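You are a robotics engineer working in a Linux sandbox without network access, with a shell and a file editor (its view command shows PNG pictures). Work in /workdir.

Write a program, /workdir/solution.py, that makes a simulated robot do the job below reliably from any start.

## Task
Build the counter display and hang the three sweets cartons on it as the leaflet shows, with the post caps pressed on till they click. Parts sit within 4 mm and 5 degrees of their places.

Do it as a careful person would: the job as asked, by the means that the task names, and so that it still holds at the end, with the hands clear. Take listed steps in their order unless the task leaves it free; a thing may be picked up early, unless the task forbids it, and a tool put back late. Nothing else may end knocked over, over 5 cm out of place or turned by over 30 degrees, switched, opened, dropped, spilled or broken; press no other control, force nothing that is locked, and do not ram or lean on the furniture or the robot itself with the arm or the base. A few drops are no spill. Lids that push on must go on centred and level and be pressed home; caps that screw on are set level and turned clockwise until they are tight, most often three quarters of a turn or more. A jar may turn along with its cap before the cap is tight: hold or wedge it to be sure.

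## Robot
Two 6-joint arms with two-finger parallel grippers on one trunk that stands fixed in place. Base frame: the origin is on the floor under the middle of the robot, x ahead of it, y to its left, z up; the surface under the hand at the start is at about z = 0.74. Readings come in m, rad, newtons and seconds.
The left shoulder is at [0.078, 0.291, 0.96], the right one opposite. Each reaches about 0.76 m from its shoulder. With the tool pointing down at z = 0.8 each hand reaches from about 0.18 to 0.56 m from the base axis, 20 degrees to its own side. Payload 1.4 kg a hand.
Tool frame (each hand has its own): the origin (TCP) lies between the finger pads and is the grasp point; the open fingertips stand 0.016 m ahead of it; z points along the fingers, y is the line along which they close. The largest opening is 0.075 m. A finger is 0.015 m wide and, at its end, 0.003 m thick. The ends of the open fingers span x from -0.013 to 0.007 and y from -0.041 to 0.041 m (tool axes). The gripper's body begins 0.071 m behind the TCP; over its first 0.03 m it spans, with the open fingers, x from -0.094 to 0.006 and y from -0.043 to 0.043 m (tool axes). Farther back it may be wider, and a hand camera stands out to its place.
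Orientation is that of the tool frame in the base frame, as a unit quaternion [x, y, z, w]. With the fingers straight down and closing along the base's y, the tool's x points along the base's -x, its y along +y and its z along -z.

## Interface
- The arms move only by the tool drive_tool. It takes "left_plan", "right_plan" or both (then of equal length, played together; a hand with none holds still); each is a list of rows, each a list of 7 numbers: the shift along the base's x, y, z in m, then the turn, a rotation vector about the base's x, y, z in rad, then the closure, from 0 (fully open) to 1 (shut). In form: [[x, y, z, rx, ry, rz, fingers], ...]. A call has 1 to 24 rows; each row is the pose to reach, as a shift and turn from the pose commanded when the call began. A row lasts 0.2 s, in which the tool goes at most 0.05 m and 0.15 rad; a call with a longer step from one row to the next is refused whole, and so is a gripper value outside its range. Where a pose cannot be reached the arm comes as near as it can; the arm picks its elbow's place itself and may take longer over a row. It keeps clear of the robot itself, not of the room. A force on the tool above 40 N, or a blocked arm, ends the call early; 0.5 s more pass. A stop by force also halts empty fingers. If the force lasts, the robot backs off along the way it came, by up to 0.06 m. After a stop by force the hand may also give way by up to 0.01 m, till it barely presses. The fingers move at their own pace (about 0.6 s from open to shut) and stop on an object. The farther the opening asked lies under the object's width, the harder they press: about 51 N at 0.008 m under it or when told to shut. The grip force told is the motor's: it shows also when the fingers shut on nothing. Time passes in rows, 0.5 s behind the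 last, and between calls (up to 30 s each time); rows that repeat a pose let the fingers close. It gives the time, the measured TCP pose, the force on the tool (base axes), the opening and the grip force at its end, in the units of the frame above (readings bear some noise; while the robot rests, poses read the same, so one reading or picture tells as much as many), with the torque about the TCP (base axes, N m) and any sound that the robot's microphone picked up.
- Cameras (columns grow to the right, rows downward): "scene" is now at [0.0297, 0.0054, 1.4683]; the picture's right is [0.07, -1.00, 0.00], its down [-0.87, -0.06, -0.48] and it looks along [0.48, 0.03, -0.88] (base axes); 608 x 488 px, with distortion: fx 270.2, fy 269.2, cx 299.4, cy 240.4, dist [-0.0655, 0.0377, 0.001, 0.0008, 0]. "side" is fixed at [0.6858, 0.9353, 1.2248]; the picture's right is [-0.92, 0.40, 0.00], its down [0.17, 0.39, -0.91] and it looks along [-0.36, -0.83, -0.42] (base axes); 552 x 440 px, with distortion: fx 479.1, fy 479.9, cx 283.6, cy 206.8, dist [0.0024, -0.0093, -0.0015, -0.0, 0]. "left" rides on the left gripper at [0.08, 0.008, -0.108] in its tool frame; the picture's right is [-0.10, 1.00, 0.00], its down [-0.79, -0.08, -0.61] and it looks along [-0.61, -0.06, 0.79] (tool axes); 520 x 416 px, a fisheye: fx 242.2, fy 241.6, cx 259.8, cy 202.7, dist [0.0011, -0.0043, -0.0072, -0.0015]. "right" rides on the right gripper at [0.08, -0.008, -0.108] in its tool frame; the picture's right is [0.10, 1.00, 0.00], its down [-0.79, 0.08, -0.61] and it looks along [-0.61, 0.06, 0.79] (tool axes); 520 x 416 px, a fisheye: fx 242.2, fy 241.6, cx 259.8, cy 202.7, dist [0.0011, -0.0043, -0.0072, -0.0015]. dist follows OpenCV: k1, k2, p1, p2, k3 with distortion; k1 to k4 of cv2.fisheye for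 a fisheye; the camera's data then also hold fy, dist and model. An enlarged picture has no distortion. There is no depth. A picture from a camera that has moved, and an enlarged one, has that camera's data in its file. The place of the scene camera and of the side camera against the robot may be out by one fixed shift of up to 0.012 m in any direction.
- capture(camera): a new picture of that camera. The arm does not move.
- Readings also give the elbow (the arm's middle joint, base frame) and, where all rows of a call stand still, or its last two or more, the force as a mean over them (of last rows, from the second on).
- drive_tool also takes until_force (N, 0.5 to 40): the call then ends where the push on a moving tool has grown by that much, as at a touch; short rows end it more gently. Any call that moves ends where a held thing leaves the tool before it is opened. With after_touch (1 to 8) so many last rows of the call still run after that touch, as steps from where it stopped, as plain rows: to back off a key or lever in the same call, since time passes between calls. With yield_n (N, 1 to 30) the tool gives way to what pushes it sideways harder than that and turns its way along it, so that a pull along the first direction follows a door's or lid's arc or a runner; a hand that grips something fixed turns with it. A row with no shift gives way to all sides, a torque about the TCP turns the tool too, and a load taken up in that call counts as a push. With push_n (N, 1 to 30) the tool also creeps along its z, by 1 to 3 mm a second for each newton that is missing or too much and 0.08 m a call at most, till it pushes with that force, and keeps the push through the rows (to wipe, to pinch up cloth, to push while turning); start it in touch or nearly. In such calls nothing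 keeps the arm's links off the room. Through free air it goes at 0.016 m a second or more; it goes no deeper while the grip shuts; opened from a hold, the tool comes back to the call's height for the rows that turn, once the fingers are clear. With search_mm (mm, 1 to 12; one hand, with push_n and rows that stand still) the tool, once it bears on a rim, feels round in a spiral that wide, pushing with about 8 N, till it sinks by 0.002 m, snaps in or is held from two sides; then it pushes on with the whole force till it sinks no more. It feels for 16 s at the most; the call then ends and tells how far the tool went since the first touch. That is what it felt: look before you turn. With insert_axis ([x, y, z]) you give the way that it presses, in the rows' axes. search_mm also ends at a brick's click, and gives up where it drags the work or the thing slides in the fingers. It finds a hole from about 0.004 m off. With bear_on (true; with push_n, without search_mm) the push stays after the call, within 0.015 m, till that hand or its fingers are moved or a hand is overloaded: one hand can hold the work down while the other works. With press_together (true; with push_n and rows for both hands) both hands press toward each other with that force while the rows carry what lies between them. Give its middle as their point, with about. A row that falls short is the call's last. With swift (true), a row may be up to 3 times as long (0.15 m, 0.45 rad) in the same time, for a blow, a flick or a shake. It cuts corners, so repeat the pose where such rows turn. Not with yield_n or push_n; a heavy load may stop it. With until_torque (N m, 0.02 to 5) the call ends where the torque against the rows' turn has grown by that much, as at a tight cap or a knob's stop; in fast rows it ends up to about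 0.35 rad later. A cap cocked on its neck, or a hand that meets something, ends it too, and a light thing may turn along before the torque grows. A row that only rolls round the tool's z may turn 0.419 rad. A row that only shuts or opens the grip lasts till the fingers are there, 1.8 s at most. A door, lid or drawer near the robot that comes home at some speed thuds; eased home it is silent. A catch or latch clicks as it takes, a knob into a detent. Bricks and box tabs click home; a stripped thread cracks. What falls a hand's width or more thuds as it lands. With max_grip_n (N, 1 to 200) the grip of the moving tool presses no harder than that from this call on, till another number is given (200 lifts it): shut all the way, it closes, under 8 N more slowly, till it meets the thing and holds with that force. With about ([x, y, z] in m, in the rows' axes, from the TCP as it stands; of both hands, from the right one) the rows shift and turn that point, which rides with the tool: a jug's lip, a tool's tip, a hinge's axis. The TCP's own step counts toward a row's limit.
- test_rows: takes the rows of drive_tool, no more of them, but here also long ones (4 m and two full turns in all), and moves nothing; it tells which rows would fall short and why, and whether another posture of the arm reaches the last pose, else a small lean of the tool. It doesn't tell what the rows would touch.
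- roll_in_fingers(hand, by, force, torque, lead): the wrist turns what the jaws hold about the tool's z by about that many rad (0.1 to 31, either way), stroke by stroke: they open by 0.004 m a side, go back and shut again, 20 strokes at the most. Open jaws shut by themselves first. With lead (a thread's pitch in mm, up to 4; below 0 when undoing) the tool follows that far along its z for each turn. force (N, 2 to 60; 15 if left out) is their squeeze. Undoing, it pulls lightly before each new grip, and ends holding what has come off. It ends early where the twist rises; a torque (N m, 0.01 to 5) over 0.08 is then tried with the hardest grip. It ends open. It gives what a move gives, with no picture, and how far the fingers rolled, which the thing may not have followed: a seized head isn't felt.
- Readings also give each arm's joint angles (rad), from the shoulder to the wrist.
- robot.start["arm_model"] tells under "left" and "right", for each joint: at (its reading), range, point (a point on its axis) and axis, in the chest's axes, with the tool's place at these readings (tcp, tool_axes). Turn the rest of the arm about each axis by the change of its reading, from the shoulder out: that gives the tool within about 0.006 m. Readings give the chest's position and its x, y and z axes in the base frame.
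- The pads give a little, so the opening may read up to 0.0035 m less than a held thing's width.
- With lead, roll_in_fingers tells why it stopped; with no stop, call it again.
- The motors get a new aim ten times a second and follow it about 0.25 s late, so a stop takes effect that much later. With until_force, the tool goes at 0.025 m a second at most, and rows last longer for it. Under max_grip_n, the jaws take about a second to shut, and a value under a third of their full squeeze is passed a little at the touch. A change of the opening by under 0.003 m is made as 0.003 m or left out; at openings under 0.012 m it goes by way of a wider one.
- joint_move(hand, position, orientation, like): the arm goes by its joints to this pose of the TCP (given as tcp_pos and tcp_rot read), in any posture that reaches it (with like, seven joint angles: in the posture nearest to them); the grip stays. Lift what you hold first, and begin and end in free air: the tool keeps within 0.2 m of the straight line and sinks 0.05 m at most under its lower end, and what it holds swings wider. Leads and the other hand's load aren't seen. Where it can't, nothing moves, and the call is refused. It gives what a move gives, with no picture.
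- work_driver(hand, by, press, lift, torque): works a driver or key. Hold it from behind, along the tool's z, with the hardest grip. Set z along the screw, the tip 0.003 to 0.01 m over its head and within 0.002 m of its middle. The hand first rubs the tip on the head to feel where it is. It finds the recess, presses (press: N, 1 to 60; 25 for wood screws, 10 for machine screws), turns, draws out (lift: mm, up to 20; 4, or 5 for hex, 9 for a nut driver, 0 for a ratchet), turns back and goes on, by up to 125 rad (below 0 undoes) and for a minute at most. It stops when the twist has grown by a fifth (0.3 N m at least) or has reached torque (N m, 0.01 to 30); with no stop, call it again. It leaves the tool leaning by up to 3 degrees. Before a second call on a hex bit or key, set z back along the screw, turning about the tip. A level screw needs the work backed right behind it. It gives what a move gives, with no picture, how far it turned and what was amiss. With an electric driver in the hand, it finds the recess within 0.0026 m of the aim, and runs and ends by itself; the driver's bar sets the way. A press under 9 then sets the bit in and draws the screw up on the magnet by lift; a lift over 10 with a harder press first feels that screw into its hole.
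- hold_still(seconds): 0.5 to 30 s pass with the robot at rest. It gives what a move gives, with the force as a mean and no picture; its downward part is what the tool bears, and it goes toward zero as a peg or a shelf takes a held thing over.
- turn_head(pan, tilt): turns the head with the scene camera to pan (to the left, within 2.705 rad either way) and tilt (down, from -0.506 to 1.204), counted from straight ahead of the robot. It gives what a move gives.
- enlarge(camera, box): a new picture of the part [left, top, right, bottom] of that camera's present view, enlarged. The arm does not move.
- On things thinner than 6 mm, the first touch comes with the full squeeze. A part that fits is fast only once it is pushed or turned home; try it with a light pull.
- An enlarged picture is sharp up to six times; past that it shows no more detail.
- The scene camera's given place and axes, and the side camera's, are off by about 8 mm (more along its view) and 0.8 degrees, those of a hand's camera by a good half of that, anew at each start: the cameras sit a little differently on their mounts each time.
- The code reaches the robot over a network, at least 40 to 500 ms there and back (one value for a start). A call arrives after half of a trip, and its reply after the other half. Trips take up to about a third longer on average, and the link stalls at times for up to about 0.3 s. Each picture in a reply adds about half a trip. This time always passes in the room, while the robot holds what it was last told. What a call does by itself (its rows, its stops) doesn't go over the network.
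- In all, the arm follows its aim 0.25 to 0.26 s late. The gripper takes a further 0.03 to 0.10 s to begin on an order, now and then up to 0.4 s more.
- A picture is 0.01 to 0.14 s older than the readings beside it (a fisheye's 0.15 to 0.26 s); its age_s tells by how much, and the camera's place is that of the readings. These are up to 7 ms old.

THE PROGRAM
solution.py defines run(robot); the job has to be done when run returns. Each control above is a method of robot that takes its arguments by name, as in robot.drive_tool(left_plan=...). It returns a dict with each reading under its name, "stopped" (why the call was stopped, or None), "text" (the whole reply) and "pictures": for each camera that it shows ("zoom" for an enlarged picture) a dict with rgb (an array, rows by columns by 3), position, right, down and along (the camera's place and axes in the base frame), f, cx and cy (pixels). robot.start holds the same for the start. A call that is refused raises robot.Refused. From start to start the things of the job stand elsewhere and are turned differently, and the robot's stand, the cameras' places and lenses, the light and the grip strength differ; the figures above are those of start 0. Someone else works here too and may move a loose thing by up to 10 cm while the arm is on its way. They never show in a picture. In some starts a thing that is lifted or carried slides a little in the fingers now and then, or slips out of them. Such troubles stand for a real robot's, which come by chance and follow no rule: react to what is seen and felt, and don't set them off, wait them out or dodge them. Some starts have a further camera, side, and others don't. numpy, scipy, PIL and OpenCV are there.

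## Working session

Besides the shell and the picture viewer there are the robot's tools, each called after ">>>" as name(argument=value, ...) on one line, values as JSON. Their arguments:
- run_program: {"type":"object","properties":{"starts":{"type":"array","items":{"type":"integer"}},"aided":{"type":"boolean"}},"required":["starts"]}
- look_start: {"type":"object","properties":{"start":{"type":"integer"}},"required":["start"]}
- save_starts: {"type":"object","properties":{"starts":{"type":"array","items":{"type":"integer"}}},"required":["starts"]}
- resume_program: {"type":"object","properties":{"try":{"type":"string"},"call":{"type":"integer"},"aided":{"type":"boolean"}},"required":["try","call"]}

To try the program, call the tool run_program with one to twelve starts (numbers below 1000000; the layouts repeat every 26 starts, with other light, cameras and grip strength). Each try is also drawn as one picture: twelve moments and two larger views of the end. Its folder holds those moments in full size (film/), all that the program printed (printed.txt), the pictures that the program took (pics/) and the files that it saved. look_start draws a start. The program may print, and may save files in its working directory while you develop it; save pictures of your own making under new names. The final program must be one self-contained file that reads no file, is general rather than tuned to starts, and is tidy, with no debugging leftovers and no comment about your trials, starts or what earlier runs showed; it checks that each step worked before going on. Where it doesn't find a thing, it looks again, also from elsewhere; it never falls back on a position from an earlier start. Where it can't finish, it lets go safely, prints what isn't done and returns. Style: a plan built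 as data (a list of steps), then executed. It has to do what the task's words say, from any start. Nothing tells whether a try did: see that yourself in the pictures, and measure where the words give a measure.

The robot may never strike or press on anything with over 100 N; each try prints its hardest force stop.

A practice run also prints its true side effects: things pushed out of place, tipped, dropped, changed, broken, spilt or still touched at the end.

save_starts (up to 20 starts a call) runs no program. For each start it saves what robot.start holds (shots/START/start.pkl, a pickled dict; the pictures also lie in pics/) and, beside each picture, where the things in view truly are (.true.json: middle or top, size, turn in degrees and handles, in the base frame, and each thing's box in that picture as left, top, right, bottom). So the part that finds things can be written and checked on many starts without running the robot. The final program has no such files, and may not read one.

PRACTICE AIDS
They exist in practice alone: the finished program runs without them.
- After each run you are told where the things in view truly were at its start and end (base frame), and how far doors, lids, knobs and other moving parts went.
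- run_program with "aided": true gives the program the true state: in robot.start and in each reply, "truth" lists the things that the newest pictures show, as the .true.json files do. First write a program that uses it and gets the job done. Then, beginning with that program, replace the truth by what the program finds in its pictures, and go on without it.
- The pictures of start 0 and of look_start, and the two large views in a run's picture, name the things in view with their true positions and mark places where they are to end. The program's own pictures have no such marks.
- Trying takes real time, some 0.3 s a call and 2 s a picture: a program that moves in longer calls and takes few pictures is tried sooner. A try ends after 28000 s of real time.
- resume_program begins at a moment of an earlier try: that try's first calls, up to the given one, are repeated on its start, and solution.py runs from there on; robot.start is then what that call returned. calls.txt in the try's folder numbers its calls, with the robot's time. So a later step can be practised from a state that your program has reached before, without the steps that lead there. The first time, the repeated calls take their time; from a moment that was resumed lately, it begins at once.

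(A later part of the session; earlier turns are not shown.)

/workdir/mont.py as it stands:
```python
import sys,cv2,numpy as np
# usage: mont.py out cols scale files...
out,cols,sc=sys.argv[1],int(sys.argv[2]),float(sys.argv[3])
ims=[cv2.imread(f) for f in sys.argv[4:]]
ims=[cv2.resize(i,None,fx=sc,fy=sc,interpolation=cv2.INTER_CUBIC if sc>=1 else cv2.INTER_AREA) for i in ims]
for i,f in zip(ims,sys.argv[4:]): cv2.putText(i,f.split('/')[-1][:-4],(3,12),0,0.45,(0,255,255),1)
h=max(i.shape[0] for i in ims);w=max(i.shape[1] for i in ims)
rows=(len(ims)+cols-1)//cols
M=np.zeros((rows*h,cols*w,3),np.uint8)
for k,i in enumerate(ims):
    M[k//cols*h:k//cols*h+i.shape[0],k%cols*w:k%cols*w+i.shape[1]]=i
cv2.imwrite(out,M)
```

```bash
cd /workdir; cat src/g_job.py
```

```text
from f_robot import *  # DEV


# ---------------------------------------------------------------- keeping track of the parts

# Left-hand tool poses in the base frame (mm, then lean, heading and roll in degrees); the right hand's are mirrored.
LOOKOUTS = [(300, 250, 1000, 0, 0, 0), (350, 200, 970, 20, -50, 20), (330, 120, 980, 10, 40, -50), (380, 280, 960, 5, -20, -70)]
FOUND = 0.15


def ball(middle, radius):
    return middle + radius * np.vstack([np.zeros(3), np.eye(3), -np.eye(3)])


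def nearest_same(part, T, like):
    """Pose T, turned so that the part looks the same and comes nearest to the pose like."""
    return max((T @ same for same in SAME[part.kind]), key=lambda S: np.trace(S[:3, :3].T @ like[:3, :3]))


def doubt(part, frame, spread):
    """Covariance of a part's pose about its middle, from the spread of its shifts and turns in a frame of its own."""
    middle = inv(frame) @ pose(part.shape.centre)
    J = untwist(inv(middle) @ twist(1e-5 * np.eye(6)) @ middle).T / 1e-5 * spread
    return J @ J.T


def in_fingers(hand):
    return doubt(hand.part, hand.grasp.tool, sigmas(0.8, 0.6) if hand.shown else sigmas((4, 1, 4), (1.2, 5, 1.2)))


def in_place(part):
    """How a part may sit in its fixture or in the display."""
    shift, angle = {"foot": (0.7, 0.15), "post": (0.7, 0.7), "hook": (1.5, 1.5), "cap": (1.5, 2), "carton": (4, 4)}.get(part.kind, (1.5, 1))
    return doubt(part, np.eye(4), sigmas(shift, angle))


class Eyes:
    """Finds the parts and measures where they are."""

    def __init__(self, rig):
        self.rig, self.world, self.hands = rig, rig.world, rig.hands
        self.earlier = {}       # for each loose part, the views of it since it last moved

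    def lookout(self, hand, k):
        x, y, z, lean, heading, roll = LOOKOUTS[k]
        side = hand.arm.side
        T = inv(self.world.kit) @ at(x, side * y, z, rot(Z, side * heading * DEG) @ rot(Y, -lean * DEG) @ rot(Z, side * roll * DEG) @ DOWN)
        if hand.arm.gap(hand.arm.solve(T)[None], OPEN, self.world.planes(hand.index))[0] < 0.02:
            return []
        hand.travel_to(T)
        return self.rig.look(hand)[1]

    def survey(self):
        """Finds the head's place and the loose things, and learns each arm's errors."""
        tiles = self.rig.tiles()
        self.rig.fit_head(tiles, sigmas(3, 0.5))
        views = self.rig.head_views(tiles)
        self.locate_lost(views)
        for hand in self.hands:
            views += [view for k in range(len(LOOKOUTS)) for view in self.lookout(hand, k)]
            hand.park()
        for part in self.world.loose():
            self.recognise(part, views)
        self.locate_lost(views)

    def lost(self):
        return [p for p in self.world.parts if p.pose is None]

    def locate_lost(self, views):
        """Looks for each lost part in the seats of its kind, and lying anywhere."""
        for part in self.lost():
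            bodies = self.world.standing()
            seats = self.world.free_seats(part)
            options = [(*confirm(part, self.world.as_built(seat).pose, views, bodies), seat) for seat in seats]
            options = [option for option in options if option[0] > FOUND]
            if not any(score > 2 * FOUND for score, _, _ in options):
                options.append((*search(part, views, bodies), None))
            score, T, seat = max(options, key=lambda option: option[0])
            if score > FOUND:
                part.lay(T, seat)
                self.earlier[part] = best_views(views, part.middle, lambda view: 1)
                self.tell_way_round(part, views)
            TRACE.found(self, part)  # DEV

    def recognise(self, part, views):
        """Finds a loose part anew near where it was; if it is not there, it counts as lost."""
        bodies, earlier = self.world.standing([part]), self.earlier.pop(part, [])
        score, T = identify(part, part.middle, views, bodies)
        if score > FOUND and earlier and norm(apply(T, part.shape.centre) - part.middle) < 7 * MM:
            both, S = identify(part, part.middle, views + earlier, bodies)
            T, earlier = (S, earlier) if both > 0.75 * score else (T, [])
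        else:
            earlier = []
        if score > FOUND:
            kept = T[:3, 2] @ part.pose[:3, 2]
            T = T @ TURNED_OVER if part.belief * kept < -0.3 else T
            part.lay(nearest_same(part, T, part.pose))
            part.belief *= kept**2
            self.earlier[part] = best_views(views + earlier, part.middle, lambda view: 1)
            self.tell_way_round(part, views)
        else:
            part.missed += (part.middle,)
            part.lose()
        TRACE.found(self, part, score, views)  # DEV

    def tell_way_round(self, part, views):
        """Turns a loose or held cap's pose over if its mouth shows on the other side. Tells whether it did."""
        if part.kind != "cap" or part.seat and part.seat.mates:
            return False
        mouth, crown = (hollowness(T, views, self.world.standing([part])) for T in (part.pose, part.pose @ TURNED_OVER))
        belief = part.belief + mouth - crown
        part.belief = min(abs(belief), 1.3)
        TRACE.say("way round", "%.2f %.2f %.2f" % (mouth, crown, belief), "FLIP" * int(belief < 0))  # DEV
        if belief < 0:
            part.pose = part.pose @ TURNED_OVER
        return belief < 0

    def gone(self, part, view):
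        """Whether a view shows bare ground where a loose part should be."""
        if not colour_tells(part, part.middle):
            return False
        projection, vote = view.patch(part, part.middle, self.world.standing([part]))
        return vote[outlines(part.shape, projection @ part.pose[None], vote.shape)[0] > 0].mean() < -0.4

    def glance(self):
        """Looks whether the loose things are still where they were, and finds those that are not."""
        view, = self.rig.head_views([self.rig.capture("scene")])
        moved = [part for part in self.world.loose() if self.gone(part, view)]
        for part in moved:
            TRACE.say("gone", part.name)  # DEV
            part.lose()
        if moved:
            self.find_lost()

    def find_lost(self):
        """Searches from the head, then from the free hands."""
        for hand in self.hands:
            hand.park()
        views = self.rig.head_views(self.rig.tiles())
        for part in self.world.loose():
            if any(self.gone(part, view) for view in views):
                self.recognise(part, views)
        self.locate_lost(views)
        for hand in self.hands if not any(hand.part for hand in self.hands) else ():
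            for k in range(len(LOOKOUTS)):
                if self.lost():
                    views += self.lookout(hand, k)
                    self.locate_lost(views)
            hand.park()

    def measure(self, hand, part, point):
        """Looks closely at a part that the hand is about to take at point, or has just left."""
        if part.seat.name == "table":
            self.recognise(part, self.rig.look(hand, spots=[ball(part.middle, min(part.shape.radius * 1.4, 0.1))], unsure=[part])[1])
        elif all(self.rig.look(hand, {part: wide * in_place(part)}, [ball(point, 0.04)])[0][part] < SURE for wide in (1, 16)):
            part.lose()
        if part.pose is None:
            raise Trouble(f"the {part.name} is not where it was")

    def check_hold(self, hand, seat=None):
        """Measures how the part sits in the fingers, and where the parts stand that make the seat."""
        part, mates = hand.part, self.world.mates(seat) if seat else []
        mine, spots = apply(part.pose, part.shape.points), []
        for mate in mates:
            theirs = apply(mate.pose, mate.shape.points)
            apart = norm(mine[:, None] - theirs, axis=2)
            close = apart < apart.min() + 0.022
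            spots.append(np.vstack([mine[close.any(1)], theirs[close.any(0)]]))
        for wide, enough in ((1, SURE if hand.shown else 0.42), (1 if hand.shown else 10, 0.36), (1, SURE), (1, SURE)):
            doubts = {part: wide * in_fingers(hand), **{mate: in_place(mate) for mate in mates}}
            before = [mate.pose for mate in mates]
            quality, views = self.rig.look(hand, doubts, spots or [mine[::7]])
            for mate, T in zip(mates, before):
                mate.pose = mate.pose if self.world.sits_well(mate) else T
            poor = quality[part] < enough
            slid = (part.kind in TELLING_SIDE or poor and wide > 1) and self.seek_in_hand(hand, views, far=poor or not hand.shown)
            if not (poor or slid):
                return views
            hand.shown = False
        if poor:
            raise Trouble(f"the {part.name} is not to be made out in the {hand.name} hand")
        return views

    def seek_in_hand(self, hand, views, far):
        """Tries whether the part fits clearly better slid or swung in the fingers, or turned flat to the pads."""
        part, grasp, tool = hand.part, hand.grasp.tool, hand.tool
        closing = grasp[:3, 1]
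        flat = Rotation.align_vectors([np.sign(closing) * (np.abs(closing) == np.abs(closing).max())], [closing])[0].as_matrix()
        holds = [grasp, pose(grasp[:3, 3], flat @ grasp[:3, :3])][:1 + (hand.grasp.skew > 4 * DEG)]
        moves = [at(x, 0, z + 8) @ turn(Y, a) @ at(z=-8) for a in (0, -15, 15, -30, 30, -50, 50, -75, 75)[:9 if far else 3]
                 for x, z in ((0, 0), (10, 0), (-10, 0), (0, 10))[:4 if far and abs(a) < 20 else 1]]
        bodies = self.world.standing([part])
        present = fit_part(part, part.pose, views, bodies, sigmas(0.4, 0.4))[1]
        fits = [fit_part(part, tool @ move @ inv(hold), views, bodies, sigmas(4, 5)) for hold in holds for move in moves]
        T, match = max(fits, key=lambda fit: fit[1])
        better = match > max(0.4, present + 0.07) and not same_pose(part, T, part.pose, 1.5 * MM, 3 * DEG)
        TRACE.say("seek in hand" if better else "holds", "%.2f %.2f" % (present, match), (step_between(part.pose, T) / sigmas(1, 1)).round())  # DEV
        if better:
            part.pose, hand.grasp = T, replace(hand.grasp, tool=inv(T) @ tool)
        return better

    def present(self, hand):
        """Shows a held hook or cap to the head, as the hand's own camera sees it from one side only. Tells whether it moved."""
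        part = hand.part
        if hand.shown or part.kind not in TELLING_SIDE:
            return False
        self.hands[1 - hand.index].park()
        hand.travel(self.world.showing(part, hand.grasp, hand.joints, self.rig.head[:3, 3]))
        TRACE.say("present", part.name)  # DEV
        if self.tell_way_round(part, self.check_hold(hand)):
            hand.grasp = replace(hand.grasp, tool=TURNED_OVER @ hand.grasp.tool)
            self.check_hold(hand)
        hand.shown = True
        return True

    def astride(self, hand, seat):
        """Whether the held hook's lip is behind the board. If it cannot be seen, it is taken to be."""
        hand.shown = False
        with contextlib.suppress(Trouble):
            self.check_hold(hand, seat)
        x, _, z = apply(inv(self.world.as_built(seat).pose) @ hand.part.pose, np.array([5.2, 0, -17]) * MM)
        TRACE.say("astride", (1000 * np.array([x, z])).round(1))  # DEV
        return x > 0 and z < -4 * MM


# ---------------------------------------------------------------- handling the parts

# Shifts (mm) with which one try after another aims at a seat.
NUDGES = [(0, 0), (0, 0), (0, 1), (0, -1), (1, 0), (-1, 0), (1.4, 1.4), (-1.4, -1.4)]


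class Handler:
    """Picks parts up, passes them from hand to hand and puts them into seats."""

    def __init__(self, rig, eyes):
        self.rig, self.eyes, self.world, self.hands = rig, eyes, rig.world, rig.hands

    def holder(self, part):
        return next((hand for hand in self.hands if hand.part is part), None)

    @contextlib.contextmanager
    def trying(self, place, grasp):
        """Notes a grasp at a place if it ends in trouble, so that the next try differs."""
        try:
            yield
        except Trouble:
            self.world.failures.append((grasp.hand, place @ grasp.tool))
            raise

    def close_in(self, hand, part, grasp, back):
        """From the stand-off to the grasp; shuts the fingers."""
        T = part.pose @ grasp.tool
        hand.aim = hand.read
        self.eyes.earlier.pop(part, None)
        stopped = hand.slide(T @ pose(0.8 * back), T, until_force=12)
        if not stopped and hand.off(T) < 8 * MM:
            hand.settle(T, 1.3 * MM)
        if hand.off(T) < 5 * MM and hand.take(part, grasp):
            return
        hand.slide(T @ pose(back))
        raise Trouble(f"the {hand.name} hand did not get hold of the {part.name}")

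    def pick(self, hand, part, grasp):
        """Takes a part out of its seat, unless a close look shows that it lies otherwise than the grasp needs."""
        self.hands[1 - hand.index].park()
        back = self.world.reach(part, replace(part.seat, pose=part.pose), grasp[None])[1][0]
        expected = part.pose
        hand.travel_to(part.pose @ grasp.tool @ pose(back), opening(grasp.width))
        self.eyes.measure(hand, part, apply(part.pose, grasp.tool[:3, 3]))
        seat = replace(part.seat, pose=part.pose)
        if same_pose(part, expected, part.pose, 2 * MM, 2.5 * DEG) or (
                same_pose(part, expected, part.pose, 8 * MM, 12 * DEG) and np.isfinite(self.world.reach(part, seat, grasp[None])[0][0])):
            self.close_in(hand, part, grasp, back)
            hand.slide(*[T @ grasp.tool for T in seat.poses()[1:]])
            self.eyes.present(hand) or self.eyes.check_hold(hand)

    def hand_over(self, giver, leg):
        part, taker = giver.part, self.hands[1 - giver.index]
        taker.park()
        giver.travel_to(leg.seat.pose @ giver.grasp.tool)
        self.eyes.check_hold(giver)
        back = self.world.meeting(part, leg.seat.pose, leg.taker, leg.grasp)[1]
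        away = self.world.meeting(part, leg.seat.pose, leg.grasp, leg.taker)[1]
        taker.travel_to(part.pose @ leg.taker.tool @ pose(back), opening(leg.taker.width))
        spots = [ball(apply(part.pose, leg.taker.tool[:3, 3]), 0.05)]
        if self.rig.look(taker, {part: doubt(part, pose(part.shape.centre), sigmas(3, 2.5))}, spots)[0][part] < SURE:
            raise Trouble(f"the {taker.name} hand does not see the {part.name}")
        self.close_in(taker, part, leg.taker, back)
        giver.let_go()
        giver.slide(giver.tool @ pose(away))
        giver.park()
        self.eyes.present(taker) or self.eyes.check_hold(taker)

    def line_up(self, hand, seat, nudge):
        """Brings the held part to the start of its way into a seat. Gives the tool's poses along that way."""
        for _ in range(4):
            if self.eyes.present(hand):
                hand.travel_to(self.world.as_built(seat).poses()[-1] @ hand.grasp.tool)
            if seat.name != "table":
                self.eyes.check_hold(hand, seat)
< truncated lines 301-339 >
... 6 * MM:
                return False
            hand.settle(way[-2], 1.3 * MM)
        if seat.way == HOOK_WAY:
            self.find_notch(hand, way[-1])
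            return self.eyes.astride(hand, seat)
        stopped = hand.slide(way[-1], until_force=10)
        for force in (2, 5):
            if not stopped and hand.above(way[-1]) > 2.5 * MM:
                hand.press(way[-1], force)
        TRACE.say("entered", round(hand.above(way[-1]) / MM, 1))  # DEV
        return hand.above(way[-1]) < (0.015 if seat.name == "table" else 5 * MM)

    @staticmethod
    def find_notch(hand, T):
        """Lowers a hook whose lip is behind the board. While it lands on a tooth, it is lifted and tried to the side."""
        hand.slide(T, step=0.005)
        for aside in (0, 1.3, -1.3, 2.4, -2.4):
            TRACE.say("entered", round(hand.above(T) / MM, 1), (1000 * step_between(T, hand.tool)).round(1))  # DEV
            if hand.above(T) < 4 * MM:
                break
            hand.slide(at(0, aside, 11) @ T)
            hand.settle(at(0, aside, 11) @ T, 0.8 * MM, inv(hand.grasp.tool)[None, :3, 3])
            hand.slide(at(y=aside) @ T, step=0.005)

    def press_home(self, part):
        """Presses a cap down on its middle with the shut fingertips, harder and harder, till it clicks."""
        presses = fingertip_presses((0, 0, part.shape.corners[:, 2].max() / MM))
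        cost, backs = self.world.reach(part, replace(part.seat, pose=part.pose, way=up(5)), presses)
        best = (cost + presses.cost).argmin()
        if not np.isfinite(cost[best]):
            raise Trouble(f"there is no way to press the {part.name}")
        hand, press, clicks = self.hands[presses.hand[best]], presses[best], self.rig.clicks
        TRACE.say("press", hand.name, press.tool[:3, 2].round(2), press.tool[:3, 0].round(2), cost[best].round(2))  # DEV
        with self.trying(part.pose, press):
            self.hands[1 - hand.index].park()
            hand.travel_to(part.pose @ press.tool @ pose(backs[best]), 0)
            self.eyes.measure(hand, part, part.middle)
            T = self.world.as_built(part.seat).pose @ press.tool
            hand.slide(at(z=10) @ T)
            hand.settle(at(z=10) @ T, MM)
            hand.slide(T, step=0.005)
            for force in (7, 13, 17, 21, 25, 30):
                hand.press(T, force)
                TRACE.say("cap", force, (1000 * step_between(T, hand.tool)).round(1), hand.reading("force"))  # DEV
                part.clicked = self.rig.clicks > clicks
                if part.clicked or norm((hand.tool - T)[:2, 3]) > 7 * MM:
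                    break
            hand.press(T, 0)
            hand.slide(at(z=10) @ T, T @ pose(backs[best]))
            self.eyes.measure(hand, part, part.middle)
            if not part.clicked:
                raise Trouble(f"the {part.name} did not click")

    def put(self, hand, leg):
        """Brings the held part into a seat, lets go, backs off and looks at it."""
        part, seat, clicks = hand.part, leg.seat, self.rig.clicks
        back = self.world.reach(part, seat, leg.grasp[None])[1][0]
        self.hands[1 - hand.index].park()
        hand.travel_to(self.world.as_built(seat).poses()[-1] @ hand.grasp.tool)
        for nudge in NUDGES:
            way = self.line_up(hand, seat, nudge)
            if self.enter(hand, seat, way):
                break
            hand.slide(*way[-2::-1])
            hand.shown = False
        else:
            raise Trouble(f"the {part.name} does not go into place")
        hand.let_go()
        seat, part.clicked = SEATS.get(seat.name, seat), self.rig.clicks > clicks
        part.lay(nearest_same(part, self.world.as_built(seat).pose, seat.pose), seat)
        point = hand.tool[:3, 3]
        hand.slide(hand.tool @ pose(back), step=0.008)
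        self.eyes.measure(hand, part, point)

    def route(self, part, goal, without=()):
        hand = self.holder(part)
        return self.world.route(part, hand.grasp[None] if hand else self.world.pickups(part, without), goal, without)

    def bring(self, part, goal, leg=None):
        """Takes a part to the goal seat, by way of other seats or the other hand where one grasp will not do."""
        for _ in range(12):
            if hand := self.holder(part):
                self.eyes.present(hand)
            if not leg or hand and not (hand.index == leg.grasp.hand
                                        and same_pose(part, inv(hand.grasp.tool), inv(leg.grasp.tool), 2 * MM, 3 * DEG)):
                planned, leg = leg, self.route(part, goal)
                if planned and planned.final and leg and not leg.final:
                    self.world.failures.append((planned.grasp.hand, planned.seat.pose @ planned.grasp.tool))
            TRACE.leg(self, part, leg)  # DEV
            if leg is None:
                raise Trouble(f"no way to bring the {part.name} there")
            if not hand:
                with self.trying(part.pose, leg.grasp):
                    self.pick(self.hands[leg.grasp.hand], part, leg.grasp)
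                leg = leg if self.holder(part) else None
            elif leg.taker is not None:
                with self.trying(leg.seat.pose, leg.taker):
                    self.hand_over(hand, leg)
            else:
                with self.trying(leg.seat.pose, leg.grasp):
                    self.put(hand, leg)
                if leg.final:
                    return
                leg = None
        raise Trouble(f"the {part.name} does not get any nearer")

    def get_rid(self, hand):
        """Puts down whatever the hand holds, wherever it can."""
        if not hand.part:
            return
        leg = self.world.riddance(hand.part, hand.grasp)
        if leg is None:
            raise Trouble(f"there is nowhere to put the {hand.part.name} down")
        with self.trying(leg.seat.pose, leg.grasp):
            self.put(hand, leg)


# ---------------------------------------------------------------- the job

@dataclass(frozen=True)
class Step:
    words: str
    kind: str
    goal: str
    colour: str = None
    action: str = "place"

    def takes(self, part):
        return part.kind == self.kind and self.colour in (None, part.colour)


PLAN = [
    Step("the left post into the foot", "post", "socket 0"),
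    Step("the right post into the foot", "post", "socket 1"),
    Step("the plain pegboard into the grooves", "plain", "grooves plain"),
    Step("the notched pegboard into the grooves", "notched", "grooves notched"),
    Step("the left hook into its notch", "hook", "notch 0"),
    Step("the middle hook into its notch", "hook", "notch 1"),
    Step("the right hook into its notch", "hook", "notch 2"),
    Step("the sign into the grooves", "sign", "grooves sign"),
    Step("the left cap onto its post", "cap", "top 0"),
    Step("the left cap pressed till it clicks", "cap", "top 0", action="press"),
    Step("the right cap onto its post", "cap", "top 1"),
    Step("the right cap pressed till it clicks", "cap", "top 1", action="press"),
    Step("the red carton onto the left hook", "carton", "peg 0", "red"),
    Step("the yellow carton onto the middle hook", "carton", "peg 1", "yellow"),
    Step("the pink carton onto the right hook", "carton", "peg 2", "pink"),
]
MOST_SETBACKS = 8


class Job:
    def __init__(self, robot, plan):
        self.plan, self.finished, self.checks = plan, set(), collections.Counter()
        self.rig = Rig(robot)
        self.world, self.hands = self.rig.world, self.rig.hands
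        self.eyes = Eyes(self.rig)
        self.handler = Handler(self.rig, self.eyes)
        self.world.parts += [Part(f"{step.colour} carton", "carton", None, None, step.colour) for step in plan if step.colour]
        self.world.parts += [Part("cap", "cap", None, None, "black") for step in plan if step.action == "press"]

    def is_done(self, step):
        part = self.world.in_seat(step.goal)
        return part and (part.clicked if step.action == "press" else step in self.finished)

    def undone(self):
        return [step for step in self.plan if not self.is_done(step)]

    def goal_of(self, part):
        steps = [step for step in self.plan if step.takes(part)]
        return SEATS[min(steps, key=lambda step: norm(SEATS[step.goal].pose[:3, 3] - part.middle)).goal]

    def put_aside(self, part, helps=lambda: True):
        """Moves a loose part to a better place, one at which helps() holds."""
        T, seat = part.pose, part.seat
        for leg in self.world.asides(part, self.goal_of(part)):
            part.lay(leg.seat.pose)
            good = helps()
            part.lay(T, seat)
            if good:
                self.handler.bring(part, leg.seat, leg)
                return True
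        return False

    def clear_behind(self):
        """Moves the loose things that the display would shut in, each when it is easiest to get at."""
        for part in self.world.loose():
            if part.kind in SET_DOWN and part.middle[0] > -0.06 and (later := self.world.built().hardship(part)) > 2.8:
                now, soon = self.world.hardship(part), self.world.built(["post"]).hardship(part)
                TRACE.say("behind", part.name, "%.1f %.1f %.1f" % (now, soon, later))  # DEV
                if now < later - 0.7 and (now < soon + 0.3 or all(self.world.in_seat(f"socket {i}") for i in (0, 1))):
                    self.put_aside(part)

    def clear_way(self, part, goal):
        """Moves a loose thing that stands in the way of a part."""
        others = [p for p in self.world.loose() if p is not part and p.kind in SET_DOWN]
        others.sort(key=lambda p: min(norm(p.middle - part.middle), norm(p.middle - goal.pose[:3, 3])))
        for count in (1, 2, 3):
            for group in itertools.combinations(others[:5 - count // 2], count):
                if self.handler.route(part, goal, group):
                    for blocker in group:
                        TRACE.say("blocker", blocker.name)  # DEV
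                        if self.put_aside(blocker, lambda: self.handler.route(part, goal, [p for p in group if p is not blocker])):
                            return
        raise Trouble(f"there is no way to get at the {part.name}")

    def candidates(self, step):
        """The parts that could be used for a step, the handiest first."""
        used = [self.world.in_seat(other.goal) for other in self.finished if other is not step]
        spare = [p for p in self.world.parts if step.takes(p) and p not in used]
        if all(p.pose is None for p in spare):
            self.eyes.find_lost()
        spare = [p for p in spare if p.pose is not None]
        if not spare:
            raise Trouble(f"no {step.kind} is to be found")
        return sorted(spare, key=lambda p: (p is not self.world.in_seat(step.goal), self.handler.holder(p) is None, -p.middle[1]))

    def place(self, step):
        """Works on bringing a part to its seat. The step is finished only once the part has been seen to sit well."""
        goal, part = SEATS[step.goal], self.world.in_seat(step.goal)
        self.finished.discard(step)
        if part and step.takes(part):
            self.checks[step] += 1
            TRACE.say("sits", part.name, (step_between(self.world.as_built(part.seat).pose @ pose(part.shape.centre), nearest_same(part, part.pose, part.seat.pose) @ pose(part.shape.centre)) / sigmas(1, 1)).round(1))  # DEV
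            if self.world.sits_well(part) or self.checks[step] > 3:
                return self.finished.add(step)
        for hand in self.hands:
            if hand.part and not step.takes(hand.part):
                self.handler.get_rid(hand)
        self.eyes.glance()
        if step.kind in ("post", "plain") and not any(hand.part for hand in self.hands):
            self.clear_behind()
        parts = self.candidates(step)
        if self.world.in_seat(step.goal) is not part:
            return
        for part in parts:
            if leg := self.handler.route(part, goal):
                return self.handler.bring(part, goal, leg)
            if hand := self.handler.holder(part):
                return self.handler.get_rid(hand)
        self.clear_way(parts[0], goal)

    def press(self, step):
        """Presses a cap home. After two tries without a click it is first set on anew."""
        part = self.world.in_seat(step.goal)
        self.checks[step] += 1
        if self.checks[step] % 3 == 0:
            self.handler.bring(part, SEATS[step.goal])
        else:
            self.handler.press_home(part)

    def inspect(self):
        """Looks the finished display over from the head. The parts that rest on all the others tell for them."""
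        for hand in self.hands:
            hand.park()
        views = self.rig.head_views([self.rig.enlarge("scene", self.rig.head_picture, apply(inv(self.rig.head), ball(at(z=140)[:3, 3], 0.15)))])
        for part in [p for p in self.world.parts if p.kind in ("sign", "cap", "carton")]:
            score = confirm(part, part.pose, views, self.world.standing([part]))[0]
            TRACE.found(self, part)  # DEV
            if score < FOUND:
                part.lose()
                raise Trouble(f"the {part.name} is no longer in its place")

    def recover(self):
        """Gets the free hands clear, and finds what has been lost."""
        for hand in self.hands:
            hand.withdraw()
        if self.eyes.lost():
            self.eyes.find_lost()

    def execute(self):
        """Does the first step that is still to do, again and again, and gives up after too many setbacks on one."""
        setbacks = collections.Counter()
        chores = [self.eyes.survey]
        while max(setbacks.values(), default=0) < MOST_SETBACKS:
            step = next(iter(self.undone()), None)
            try:
                if chores:
                    chores.pop()()
                elif step:
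                    setbacks[step] or TRACE.save(self, str(self.plan.index(step)))  # DEV
                    setbacks[step] += 0.5
                    getattr(self, step.action)(step)
                else:
                    return self.inspect()
            except Exception as trouble:
                print(f"Setback: {trouble}.")
                TRACE.say("TROUBLE", trouble, "" if isinstance(trouble, Trouble) else "BUG " + __import__("traceback").format_exc())  # DEV
                setbacks[step] += 0.5
                self.world.seed += 1
                chores.append(self.recover)

    def leave(self):
        """Puts down what is held and takes the hands away."""
        for hand in self.hands:
            for action in [self.handler.get_rid] * 3 + [Hand.withdraw] * 2:
                with contextlib.suppress(Trouble):
                    action(hand)


def run(robot):
    try:
        job = Job(robot, PLAN)
    except Trouble as trouble:
        return print(f"Nothing is done: {trouble}.")
    job.execute()
    job.leave()
    for step in job.undone():
        print(f"Not done: {step.words}.")
```

```bash
cd /workdir; sed -n 296,345p src/g_job.py; ls runs/021_start1000; cat runs/021_start1000/printed.txt; wc -l runs/021_start1000/calls.txt; head -3 runs/021_start1000/calls.txt | cut -c1-300
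```

```text
        for _ in range(4):
            if self.eyes.present(hand):
                hand.travel_to(self.world.as_built(seat).poses()[-1] @ hand.grasp.tool)
            if seat.name != "table":
                self.eyes.check_hold(hand, seat)
            way = [at(*nudge) @ T @ hand.grasp.tool for T in self.world.as_built(seat).poses()[::-1]]
            if hand.arm.slack(hand.arm.solve(np.array(way))).min() < -0.015:
                raise Trouble(f"the {hand.part.name} has turned too far in the fingers")
            corners = apply(inv(hand.grasp.tool), hand.part.shape.corners)
            heights = corners @ way[0][2, :3]
            near = hand.off(way[0], corners) < 7 * MM
            hand.settle(way[0], (1.2 if seat.mouth else 3) * MM, corners[heights < heights.min() + 0.02])
            if near and (hand.shown or hand.part.kind not in TELLING_SIDE):
                break
        return way

    @staticmethod
    def rub(hand, T, radius, lift):
        """Moves the part round in a circle, lift mm higher than tool pose T has it, and ends at T."""
        middle = pose(apply(T @ inv(hand.grasp.tool), hand.part.shape.centre))
        hand.slide(*[middle @ at(radius * np.cos(a), radius * np.sin(a), lift) @ turn(Z, 0.4 * radius * np.cos(3 * a)) @ inv(middle) @ T
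                     for a in np.arange(9) * np.pi / 4], T)

    def pass_rim(self, hand, seat, way):
        """Lowers the part a little past the seat's rim. While it catches there, it is rubbed round in wider circles."""
        depth = min(12, seat.mouth + 1)
        T = at(z=seat.mouth - depth - seat.way[0][2]) @ way[-2]
        hand.slide(*way[1:-1], T, step=0.008)
        for radius in (2.5, 4.5, None):
            sunk = depth - hand.above(T) / MM
            TRACE.say("probe", round(sunk, 1))  # DEV
            if sunk > min(6, seat.mouth / 2.5):
                return True
            if radius:
                self.rub(hand, T, radius, max(depth - 6, 0))
        return False

    def enter(self, hand, seat, way):
        """Takes the part along the way into the seat. Tells whether it went in."""
        if seat.mouth:
            if not self.pass_rim(hand, seat, way):
                return False
        elif len(way) > 2:
            if hand.slide(*way[1:-1], until_force=6) or hand.off(way[-2]) > 6 * MM:
                return False
            hand.settle(way[-2], 1.3 * MM)
        if seat.way == HOOK_WAY:
            self.find_notch(hand, way[-1])
            return self.eyes.astride(hand, seat)
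        stopped = hand.slide(way[-1], until_force=10)
calls.txt
film
film.png
pics
printed.txt
solution.py
Setback: the sign does not go into place.
620 runs/021_start1000/calls.txt
1 5.1 s drive_tool
2 6.3 s turn_head
3 6.6 s capture
```

```bash
cd /workdir; cat src/f_robot.py
```

```text
from e_finding import *  # DEV
from tracing import TRACE  # DEV


# ---------------------------------------------------------------- moving and looking

class Trouble(Exception):
    """A step did not go as planned; the job looks again and goes on from what it finds."""


def read_joints(reply, name):
    return np.array(reply[name + "_joint angles"])[[0, 1, 3, 4, 5, 6]]


class Hand:
    """One arm with its gripper and camera. Poses are true ones, in the kit frame."""

    def __init__(self, rig, index):
        self.rig, self.index, self.name = rig, index, HANDS[index]
        self.arm = rig.world.arms[index]
        start = rig.robot.start
        told = self.arm.shoulder @ links(self.arm.side, read_joints(start, self.name))[-1]
        self.calibration = Calibration(self.arm, inv(told) @ Picture(start["pictures"][self.name]).told)
        self.local = np.eye(4)      # what the last picture showed beyond the calibration
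        self.aim = self.read        # the readings that the arm would come to if nothing held it back
        self.closure = 0.0
        self.part = self.grasp = None
        self.shown = False          # whether the head has measured how the part sits in the fingers

    def reading(self, what):
        return self.rig.reply[f"{self.name}_{what}"]

    @property
    def read(self):
        return read_joints(self.rig.reply, self.name)

    @property
    def joints(self):
        return self.calibration.true_joints(self.read)

    @property
    def tool(self):
        return self.local @ self.calibration.tool(self.read)

    @property
    def load(self):
        return self.part and (self.part.shape, inv(self.grasp.tool))

    def bodies(self):
        return self.arm.bodies(self.joints, self.reading("width"))

    def drive(self, postures, **options):
        """Goes through true postures, a row each; tells why it stopped, if it did."""
        reads = [self.aim]
        for goal in map(self.calibration.read_joints, postures):
            step = step_between(*links(self.arm.side, np.array([reads[-1], goal]))[-1])
            reads += list(np.linspace(reads[-1], goal, int(max(norm(step[:3]) / 0.047, norm(step[3:]) / 0.142)) + 2)[1:])
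        told = links(self.arm.side, np.array(reads))[-1]
        for first in range(0, len(reads) - 1, 24):
            rows = step_between(told[first], told[first + 1:first + 25])
            reply = self.rig.call("drive_tool", **{self.name + "_plan": np.c_[rows, np.full(len(rows), self.closure)].tolist()}, **options)
            stopped = reply["stopped"]
            self.aim = self.read if stopped or "out of reach" in reply["text"] else reads[first + len(rows)]
            if stopped:
                break
        TRACE.drove(self, postures, options)  # DEV
        if self.part:
            self.part.pose = self.tool @ inv(self.grasp.tool)
        for hand in self.rig.hands:
            hand.feel()
        return stopped

    def feel(self):
        if self.part and self.reading("width") < self.grasp.width * 0.4:
            part, self.part, self.grasp = self.part, None, None
            part.lose()
            raise Trouble(f"the {part.name} slipped out of the {self.name} hand")

    def slide(self, *stops, step=0.012, **options):
        """Goes straight to each of the tool poses in turn."""
        stops = (self.local @ self.calibration.tool(self.aim), *stops)
        poses = np.concatenate([[*straight(a, b, step, 0.08), b] for a, b in zip(stops, stops[1:])])
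        return self.drive(self.arm.solve(inv(self.local) @ poses), **options)

    def off(self, T, points=np.zeros((1, 3))):
        """How far points that ride with the tool are, at the most, from where tool pose T would put them."""
        return norm(apply(self.tool, points) - apply(T, points), axis=1).max()

    def above(self, T):
        """How far the held part's corners are, at the most, above where tool pose T would put them."""
        return apply((self.tool - T) @ inv(self.grasp.tool), self.part.shape.corners)[:, 2].max()

    def settle(self, T, tolerance, points=np.zeros((1, 3))):
        """Takes up what the soft joints leave over, in free air."""
        for _ in range(3):
            if self.off(T, points) < tolerance:
                break
            self.aim = self.read
            self.slide(T)

    def press(self, T, force):
        """Stays at tool pose T and bears down with a force, by leading each soft joint as far as it will give."""
        q = self.arm.solve(inv(self.local) @ T)
        heights = self.arm.frames(q + 1e-5 * np.eye(7, 6, -1))[-1][:, 2, 3]
        lead = -force * (heights[1:] - heights[0]) / 1e-5 / STIFFNESS
        return self.drive(np.linspace(self.calibration.true_joints(self.aim), q + lead, 4)[1:])

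    def travel(self, q, width=None):
        """Goes to a posture round everything that is in the way; the fingers take the opening meanwhile."""
        other = self.rig.hands[1 - self.index]
        self.local, self.aim = np.eye(4), self.read
        planes = planes_of(self.rig.world.bodies([self.part]) + other.bodies())
        widest = max(self.reading("width"), width or 0)
        path = Wayfinder(self.arm, self.rig.world.rng, (self.joints, q), lambda q: self.arm.gap(q, widest, planes, self.load)).find()
        if path is None or self.arm.slack(q) < 0 or self.arm.gap(q[None], width or widest, planes, self.load)[0] < -2 * MM:
            raise Trouble(f"no free way for the {self.name} arm")
        if width is not None:
            self.closure = 1 - width / OPEN
        postures = []
        for a, b in zip(path, path[1:]):
            fine = self.arm.frames(np.linspace(a, b, 41))[-1]
            steps = step_between(fine[:-1], fine[1:])
            rate = max(norm(steps[:, :3], axis=1).max() / 0.045, norm(steps[:, 3:], axis=1).max() / 0.138, np.abs(b - a).max() / 10)
            n = int(40 * rate) + 1
            postures += [a + (b - a) * t / n for t in (0.4, *(np.arange(n - 1) + 1.3), n - 0.15, n)]
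        stopped = self.drive(postures)
        miss = norm(step_between(self.tool, self.arm.frames(q)[-1])[:3])
        if stopped or miss > 0.02:
            raise Trouble(f"the {self.name} arm did not get through: {stopped}")

    def travel_to(self, T, width=None):
        self.travel(self.arm.solve(T), width)

    @property
    def idle(self):
        return not self.part and np.abs(self.joints - PARKED).max() > 0.15

    def park(self):
        if self.idle:
            self.travel(PARKED)

    def withdraw(self):
        """Parks an empty hand. If it has just lost a part or finds no free way, it first feels its way back and up."""
        if self.idle and self.closure == 1:
            self.feel_away()
            self.fingers(0.7)
        try:
            self.park()
        except Trouble:
            self.feel_away()
            self.park()

    def feel_away(self):
        self.aim = self.read
        self.slide(at(z=15) @ self.tool @ at(z=-35), until_force=8)

    def fingers(self, closure, **options):
        self.closure = closure
        self.rig.call("drive_tool", **{self.name + "_plan": [[0] * 6 + [closure]]}, **options)

    def take(self, part, grasp):
        self.fingers(1, max_grip_n=float(grasp.force))
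        width, least = self.reading("width"), grasp.width * (1 - grasp.skew) - 4 * MM
        if not max(least, 1.5 * MM) < width < grasp.width + 3 * MM:
            self.fingers(1 - opening(grasp.width) / OPEN)
            return False
        self.part, self.grasp = part, replace(grasp, cost=np.zeros(()), leeway=np.array(2.5 * MM), width=np.minimum(grasp.width, width + 2 * MM))
        part.seat, part.clicked, self.shown = None, False, False
        return True

    def let_go(self):
        width, self.part, self.grasp = self.grasp.width, None, None
        self.fingers(1 - opening(width) / OPEN)


class Rig:
    """The robot with both hands and the head camera, and what is known of the things before it."""

    def __init__(self, robot):
        self.robot, self.reply, self.clicks = robot, robot.start, 0
        self.fold_arms()
        self.call("turn_head", pan=0, tilt=0.95)
        self.head_picture = self.capture("scene")
        kit = find_foot(self.head_picture)
        self.world = World(kit)
        self.world.parts = [Part(name, kind, SEATS[seat].pose, SEATS[seat], colour) for name, kind, colour, seat in PACKED]
        self.head = inv(kit) @ self.head_picture.told
        self.fit_head([self.head_picture], np.r_[sigmas(8, 0.8)[:5], 2 * DEG])
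        kit = self.head_picture.told @ inv(self.head)
        self.world.place(pose([*kit[:2, 3], MAT_Z * MM], rot(Z, np.arctan2(kit[1, 0], kit[0, 0]))))
        self.hands = [Hand(self, i) for i in (0, 1)]
        self.mat = {name: mat_colour(self.head_picture, self.head, self.world.standing()) for name in ("scene", *HANDS)}

    def call(self, control, **arguments):
        try:
            reply = getattr(self.robot, control)(**arguments)
        except self.robot.Refused as refusal:
            raise Trouble(f"{control} was refused: {refusal}")
        if "left_width" in reply:
            self.reply = reply
        self.clicks += any(sound in str(reply.get("heard")) for sound in ("snap", "click"))
        TRACE.call(self, control, arguments, reply)  # DEV
        return reply

    def fold_arms(self):
        """Swings both arms out to the sides, high over the table and out of the head's view."""
        plans = {}
        for name, side in zip(HANDS, (1, -1)):
            T = links(side, np.linspace(read_joints(self.reply, name), PARKED, 23))[-1]
            plans[name + "_plan"] = np.c_[step_between(T[0], T[1:]), np.zeros(22)].tolist()
        self.call("drive_tool", **plans)

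    def capture(self, camera):
        return Picture(self.call("capture", camera=camera)["pictures"][camera])

    def enlarge(self, camera, whole, points):
        """An enlarged picture round points, which are given in the camera's frame."""
        uv = whole.project(points).clip(0, whole.size)
        width = np.clip((np.ptp(uv, axis=0) * [1, 1.25]).max() * 1.15 + 10, whole.size[0] / 6, whole.size[0])
        half = np.array([0.5, 0.4]) * width
        middle = ((uv.min(0) + uv.max(0)) / 2).clip(half, whole.size - half)
        box = np.r_[middle - half, middle + half].astype(int).tolist()
        return Picture(self.call("enlarge", camera=camera, box=box)["pictures"]["zoom"])

    def arms(self):
        return [body for hand in self.hands for body in hand.bodies()]

    def fit_head(self, pics, doubt):
        shapes, poses = zip(*self.world.bodies(self.world.loose()))
        fit = fit_edges(pics, shapes, lambda x: ([twist(x) @ self.head] * len(pics), np.array(poses)), np.diag(doubt**2))
        if fit.match.mean() < 0.3:
            raise Trouble("the kit is not to be seen on the table")
        self.head = twist(fit.x) @ self.head

    def tiles(self):
        """The whole work top in enlarged pictures from the head."""
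        return [self.enlarge("scene", self.head_picture, apply(inv(self.head), np.array(rect(span(120, x), span(150, y), 20)) * MM))
                for x in (-120, 150) for y in (-430, -145, 145, 430)]

    def head_views(self, pics):
        return [View(pic, self.head, self.arms(), self.mat["scene"]) for pic in pics]

    def look(self, hand, doubts=(), spots=(), unsure=()):
        """Fits the hand's camera, and each part in doubts (part: covariance about its middle), to new pictures.

        spots are groups of points to enlarge, with the hand's camera and with the head's. Parts in unsure are left out.
        Gives how well each doubted part matches (nan if it is out of sight), and the views.
        """
        calibration, doubts, world = hand.calibration, dict(doubts), self.world
        whole = self.capture(hand.name)
        read = joints_for(hand.arm.side, inv(hand.arm.shoulder) @ whole.told @ inv(calibration.told_mount))
        camera, J, scatter = calibration.expect(read)
        if hand.part:
            hand.part.pose = camera @ inv(calibration.mount) @ inv(hand.grasp.tool)
        parts = list(doubts) + [p for p in world.parts if p not in doubts and p not in unsure and p.pose is not None]
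        own = hand.bodies()
        bodies = [(p.shape.bare() if p in world.loose() and p not in doubts else p.shape, p.pose) for p in parts]
        bodies += world.furniture() + self.hands[1 - hand.index].bodies() + own
        shapes, poses = [b[0] for b in bodies], np.array([b[1] for b in bodies])
        riding = [k for k, p in enumerate(parts) if p is hand.part] + list(range(len(bodies) - len(own), len(bodies)))
        centres = pose(np.array([p.shape.centre for p in doubts]).reshape(-1, 3))

        def enlarged(name, picture, eye):
            found = []
            for points in spots:
                seen = apply(inv(eye), points)
                shown = picture.shows(seen)
                if (shown & ~hidden(points, eye[:3, 3], planes_of(self.arms()))).mean() > 0.15:
                    found.append(self.enlarge(name, picture, seen[shown]))
            return found

        near, far = [whole] + enlarged(hand.name, whole, camera), enlarged("scene", self.head_picture, self.head)

        def place(x):
            moves = twist(x.reshape(-1, 6))
            T = poses.copy()
            T[:len(doubts)] = T[:len(doubts)] @ centres @ moves[2:] @ inv(centres)
            T[riding] = camera @ moves[0] @ inv(camera) @ T[riding]
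            return [camera @ moves[0]] * len(near) + [self.head @ moves[1]] * len(far), T

        prior = block_diag(2 * (J @ calibration.cov @ J.T + scatter), np.diag(sigmas(0.3, 0.02) ** 2), *doubts.values())
        fit = fit_edges(near + far, shapes, place, prior)
        cameras, found = place(fit.x)
        calibration.update(J, scatter, prior[:6, :6], fit.x[:6], np.linalg.inv(fit.information)[:6, :6])
        tool = cameras[0] @ inv(calibration.mount)
        hand.local = tool @ inv(calibration.tool(read))
        quality = {part: fit.quality(k) if (fit.owner == k).sum() >= 10 else np.nan for k, part in enumerate(doubts)}
        for k, part in enumerate(doubts):
            if fit.quality(k) > SURE:
                part.pose = found[k]
                if part is hand.part:
                    hand.grasp = replace(hand.grasp, tool=inv(part.pose) @ tool)
        colour = mat_colour(whole, cameras[0], world.standing() + self.arms())
        self.mat[hand.name] = self.mat[hand.name] if colour is None else colour
        TRACE.look(self, hand, near + far, cameras, shapes, poses, found, fit, doubts, quality)  # DEV
        return quality, [View(pic, cameras[0], self.arms(), self.mat[hand.name]) for pic in near] + self.head_views(far)


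SURE = 0.3      # the share of a part's edges that must show for it to count as seen
PACKED = [("foot", "foot", "black", "mat"),
          *[("post", "post", "blue", f"holder {i}") for i in (0, 1)],
          ("plain pegboard", "plain", "blue", "rack plain"),
          ("notched pegboard", "notched", "white", "rack notched"),
          *[("hook", "hook", "metal", f"rail {i}") for i in (0, 1, 2)],
          ("sign", "sign", "red", "rack sign")]
```

```bash
cd /workdir/runs/021_start1000; awk '{printf "%s:%s:%s ", $1,$2,substr($4,1,1)}' calls.txt | cut -c3000-6000 | fold -w 200; ls pics | wc -l; ls pics | grep png | sed -n '130,200p' | tr '\n' ' '
```

```text
5.6:c 266:431.6:d 267:435.6:d 268:435.9:c 269:436.2:e 270:436.6:e 271:439.8:d 272:441.2:d 273:443.4:d 274:449.0:d 275:450.1:d 276:450.4:c 277:450.8:e 278:451.1:e 279:458.0:d 280:458.9:d 281:459.2:c 28
2:459.5:e 283:461.1:d 284:462.2:d 285:464.4:d 286:465.8:d 287:466.0:c 288:466.4:e 289:468.3:d 290:470.5:d 291:470.7:c 292:471.1:e 293:471.6:c 294:477.6:d 295:480.4:d 296:480.6:c 297:481.0:e 298:481.3:
e 299:484.6:d 300:485.7:d 301:487.1:d 302:488.8:d 303:489.1:c 304:489.5:e 305:489.8:e 306:495.0:d 307:495.2:c 308:495.6:e 309:496.0:e 310:496.4:e 311:498.0:d 312:499.2:d 313:500.3:d 314:500.6:c 315:50
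0.9:e 316:501.3:e 317:501.6:e 318:503.2:d 319:504.2:d 320:505.2:d 321:506.8:d 322:511.5:d 323:516.3:d 324:518.9:d 325:520.9:d 326:521.1:c 327:521.5:e 328:521.9:e 329:522.3:e 330:523.7:d 331:524.9:d 33
2:526.0:d 333:526.3:c 334:526.7:e 335:527.1:e 336:527.5:e 337:529.1:d 338:530.0:d 339:531.2:d 340:532.8:d 341:537.5:d 342:540.2:d 343:542.1:d 344:542.4:c 345:542.8:e 346:543.1:e 347:543.5:e 348:544.9:
d 349:546.0:d 350:547.2:d 351:547.4:c 352:547.8:e 353:548.1:e 354:548.5:e 355:549.9:d 356:551.1:d 357:552.1:d 358:553.6:d 359:558.4:d 360:561.0:d 361:563.0:d 362:563.2:c 363:563.6:e 364:564.0:e 365:56
4.3:e 366:565.9:d 367:567.1:d 368:568.2:d 369:568.5:c 370:568.8:e 371:569.2:e 372:569.6:e 373:571.1:d 374:572.3:d 375:573.5:d 376:575.0:d 377:577.4:d 378:579.2:d 379:579.5:c 380:579.8:e 381:580.2:e 38
2:580.6:e 383:582.2:d 384:583.4:d 385:584.9:d 386:587.3:d 387:589.2:d 388:589.5:c 389:589.8:e 390:590.2:e 391:590.6:e 392:592.2:d 393:593.3:d 394:594.9:d 395:599.7:d 396:602.0:d 397:604.0:d 398:604.2:
c 399:604.6:e 400:605.0:e 401:605.4:e 402:607.0:d 403:608.1:d 404:608.4:c 405:608.8:e 406:609.1:e 407:609.5:e 408:611.1:d 409:612.7:d 410:614.8:d 411:616.6:d 412:616.8:c 413:617.2:e 414:617.6:e 415:61
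8.0:e 416:619.6:d 417:620.8:d 418:621.9:d 419:623.5:d 420:625.7:d 421:627.4:d 422:627.7:c 423:629.7:d 424:630.0:c 425:630.4:e 426:630.8:e 427:631.1:e 428:632.7:d 429:634.0:d 430:635.1:d 431:636.7:d 43
2:638.6:d 433:640.0:d 434:641.1:d 435:643.3:d 436:643.5:c 437:643.9:e 438:644.3:e 439:644.9:c 440:650.2:d 441:650.5:c 442:650.8:e 443:651.2:e 444:657.2:d 445:658.4:d 446:659.5:d 447:660.7:d 448:662.2:
d 449:663.8:d 450:669.5:d 451:671.5:d 452:671.7:c 453:672.1:e 454:672.5:e 455:678.1:d 456:678.4:c 457:678.7:e 458:679.1:e 459:680.8:d 460:682.0:d 461:683.1:d 462:684.7:d 463:685.8:d 464:687.0:d 465:68
9.1:d 466:689.4:c 467:689.7:e 468:690.1:e 469:694.4:d 470:694.7:c 471:695.1:e 472:695.4:e 473:697.6:d 474:698.7:d 475:700.1:d 476:701.5:d 477:702.8:d 478:704.2:d 479:705.5:d 480:707.5:d 481:707.8:c 48
2:708.1:e 483:708.5:e 484:709.1:c 485:715.4:d 486:719.4:d 487:719.6:c 488:720.0:e 489:726.0:d 490:727.1:d 491:728.6:d 492:730.2:d 493:732.8:d 494:733.1:c 495:733.5:e 496:733.8:e 497:741.4:d 498:744.2:
d 499:746.5:d 500:747.9:d 501:750.1:d 502:750.4:c 503:750.8:e 504:756.9:d 505:757.1:c 506:757.5:e 507:757.8:e 508:763.4:d 509:764.5:d 510:765.7:d 511:766.8:d 512:768.4:d 513:769.9:d 514:775.6:d 515:77
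5
592
280_zoom.png 283_left.png 284_zoom.png 285_zoom.png 292_left.png 293_zoom.png 294_zoom.png 297_left.png 298_zoom.png 299_zoom.png 300_scene.png 303_right.png 304_zoom.png 305_zoom.png 312_right.png 313_zoom.png 314_zoom.png 317_right.png 318_zoom.png 323_right.png 324_zoom.png 327_right.png 328_zoom.png 329_scene.png 332_left.png 333_zoom.png 334_zoom.png 339_left.png 340_zoom.png 341_zoom.png 343_left.png 344_zoom.png 345_zoom.png 346_zoom.png 351_left.png 352_zoom.png 353_zoom.png 354_zoom.png 363_left.png 364_zoom.png 365_zoom.png 366_zoom.png 371_left.png 372_zoom.png 373_zoom.png 374_zoom.png 382_left.png 383_zoom.png 384_zoom.png 385_zoom.png 389_left.png 390_zoom.png 391_zoom.png 392_zoom.png 401_left.png 402_zoom.png 403_zoom.png 404_zoom.png 408_left.png 409_zoom.png 410_zoom.png 411_zoom.png 418_left.png 419_zoom.png 420_zoom.png 421_zoom.png 428_left.png 429_zoom.png 430_zoom.png 431_zoom.png 438_left.png 
```

```bash
cd /workdir/runs/021_start1000/pics; python3 ../../../mont.py /tmp/a.png 4 0.75 343_left.png 344_zoom.png 345_zoom.png 346_zoom.png 363_left.png 364_zoom.png 365_zoom.png 366_zoom.png 408_left.png 409_zoom.png 410_zoom.png 411_zoom.png; ls | grep png | sed -n '200,240p' | tr '\n' ' '
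```

```text
438_left.png 439_zoom.png 440_zoom.png 441_zoom.png 444_left.png 445_zoom.png 446_zoom.png 447_zoom.png 453_left.png 454_zoom.png 455_zoom.png 456_zoom.png 463_scene.png 465_left.png 466_zoom.png 467_zoom.png 468_zoom.png 477_left.png 478_zoom.png 479_zoom.png 480_scene.png 482_left.png 483_zoom.png 484_zoom.png 493_left.png 494_zoom.png 495_zoom.png 497_left.png 498_zoom.png 499_zoom.png 508_left.png 509_zoom.png 510_zoom.png 512_left.png 513_zoom.png 514_zoom.png 523_left.png 524_zoom.png 525_zoom.png 526_scene.png 529_right.png 
```

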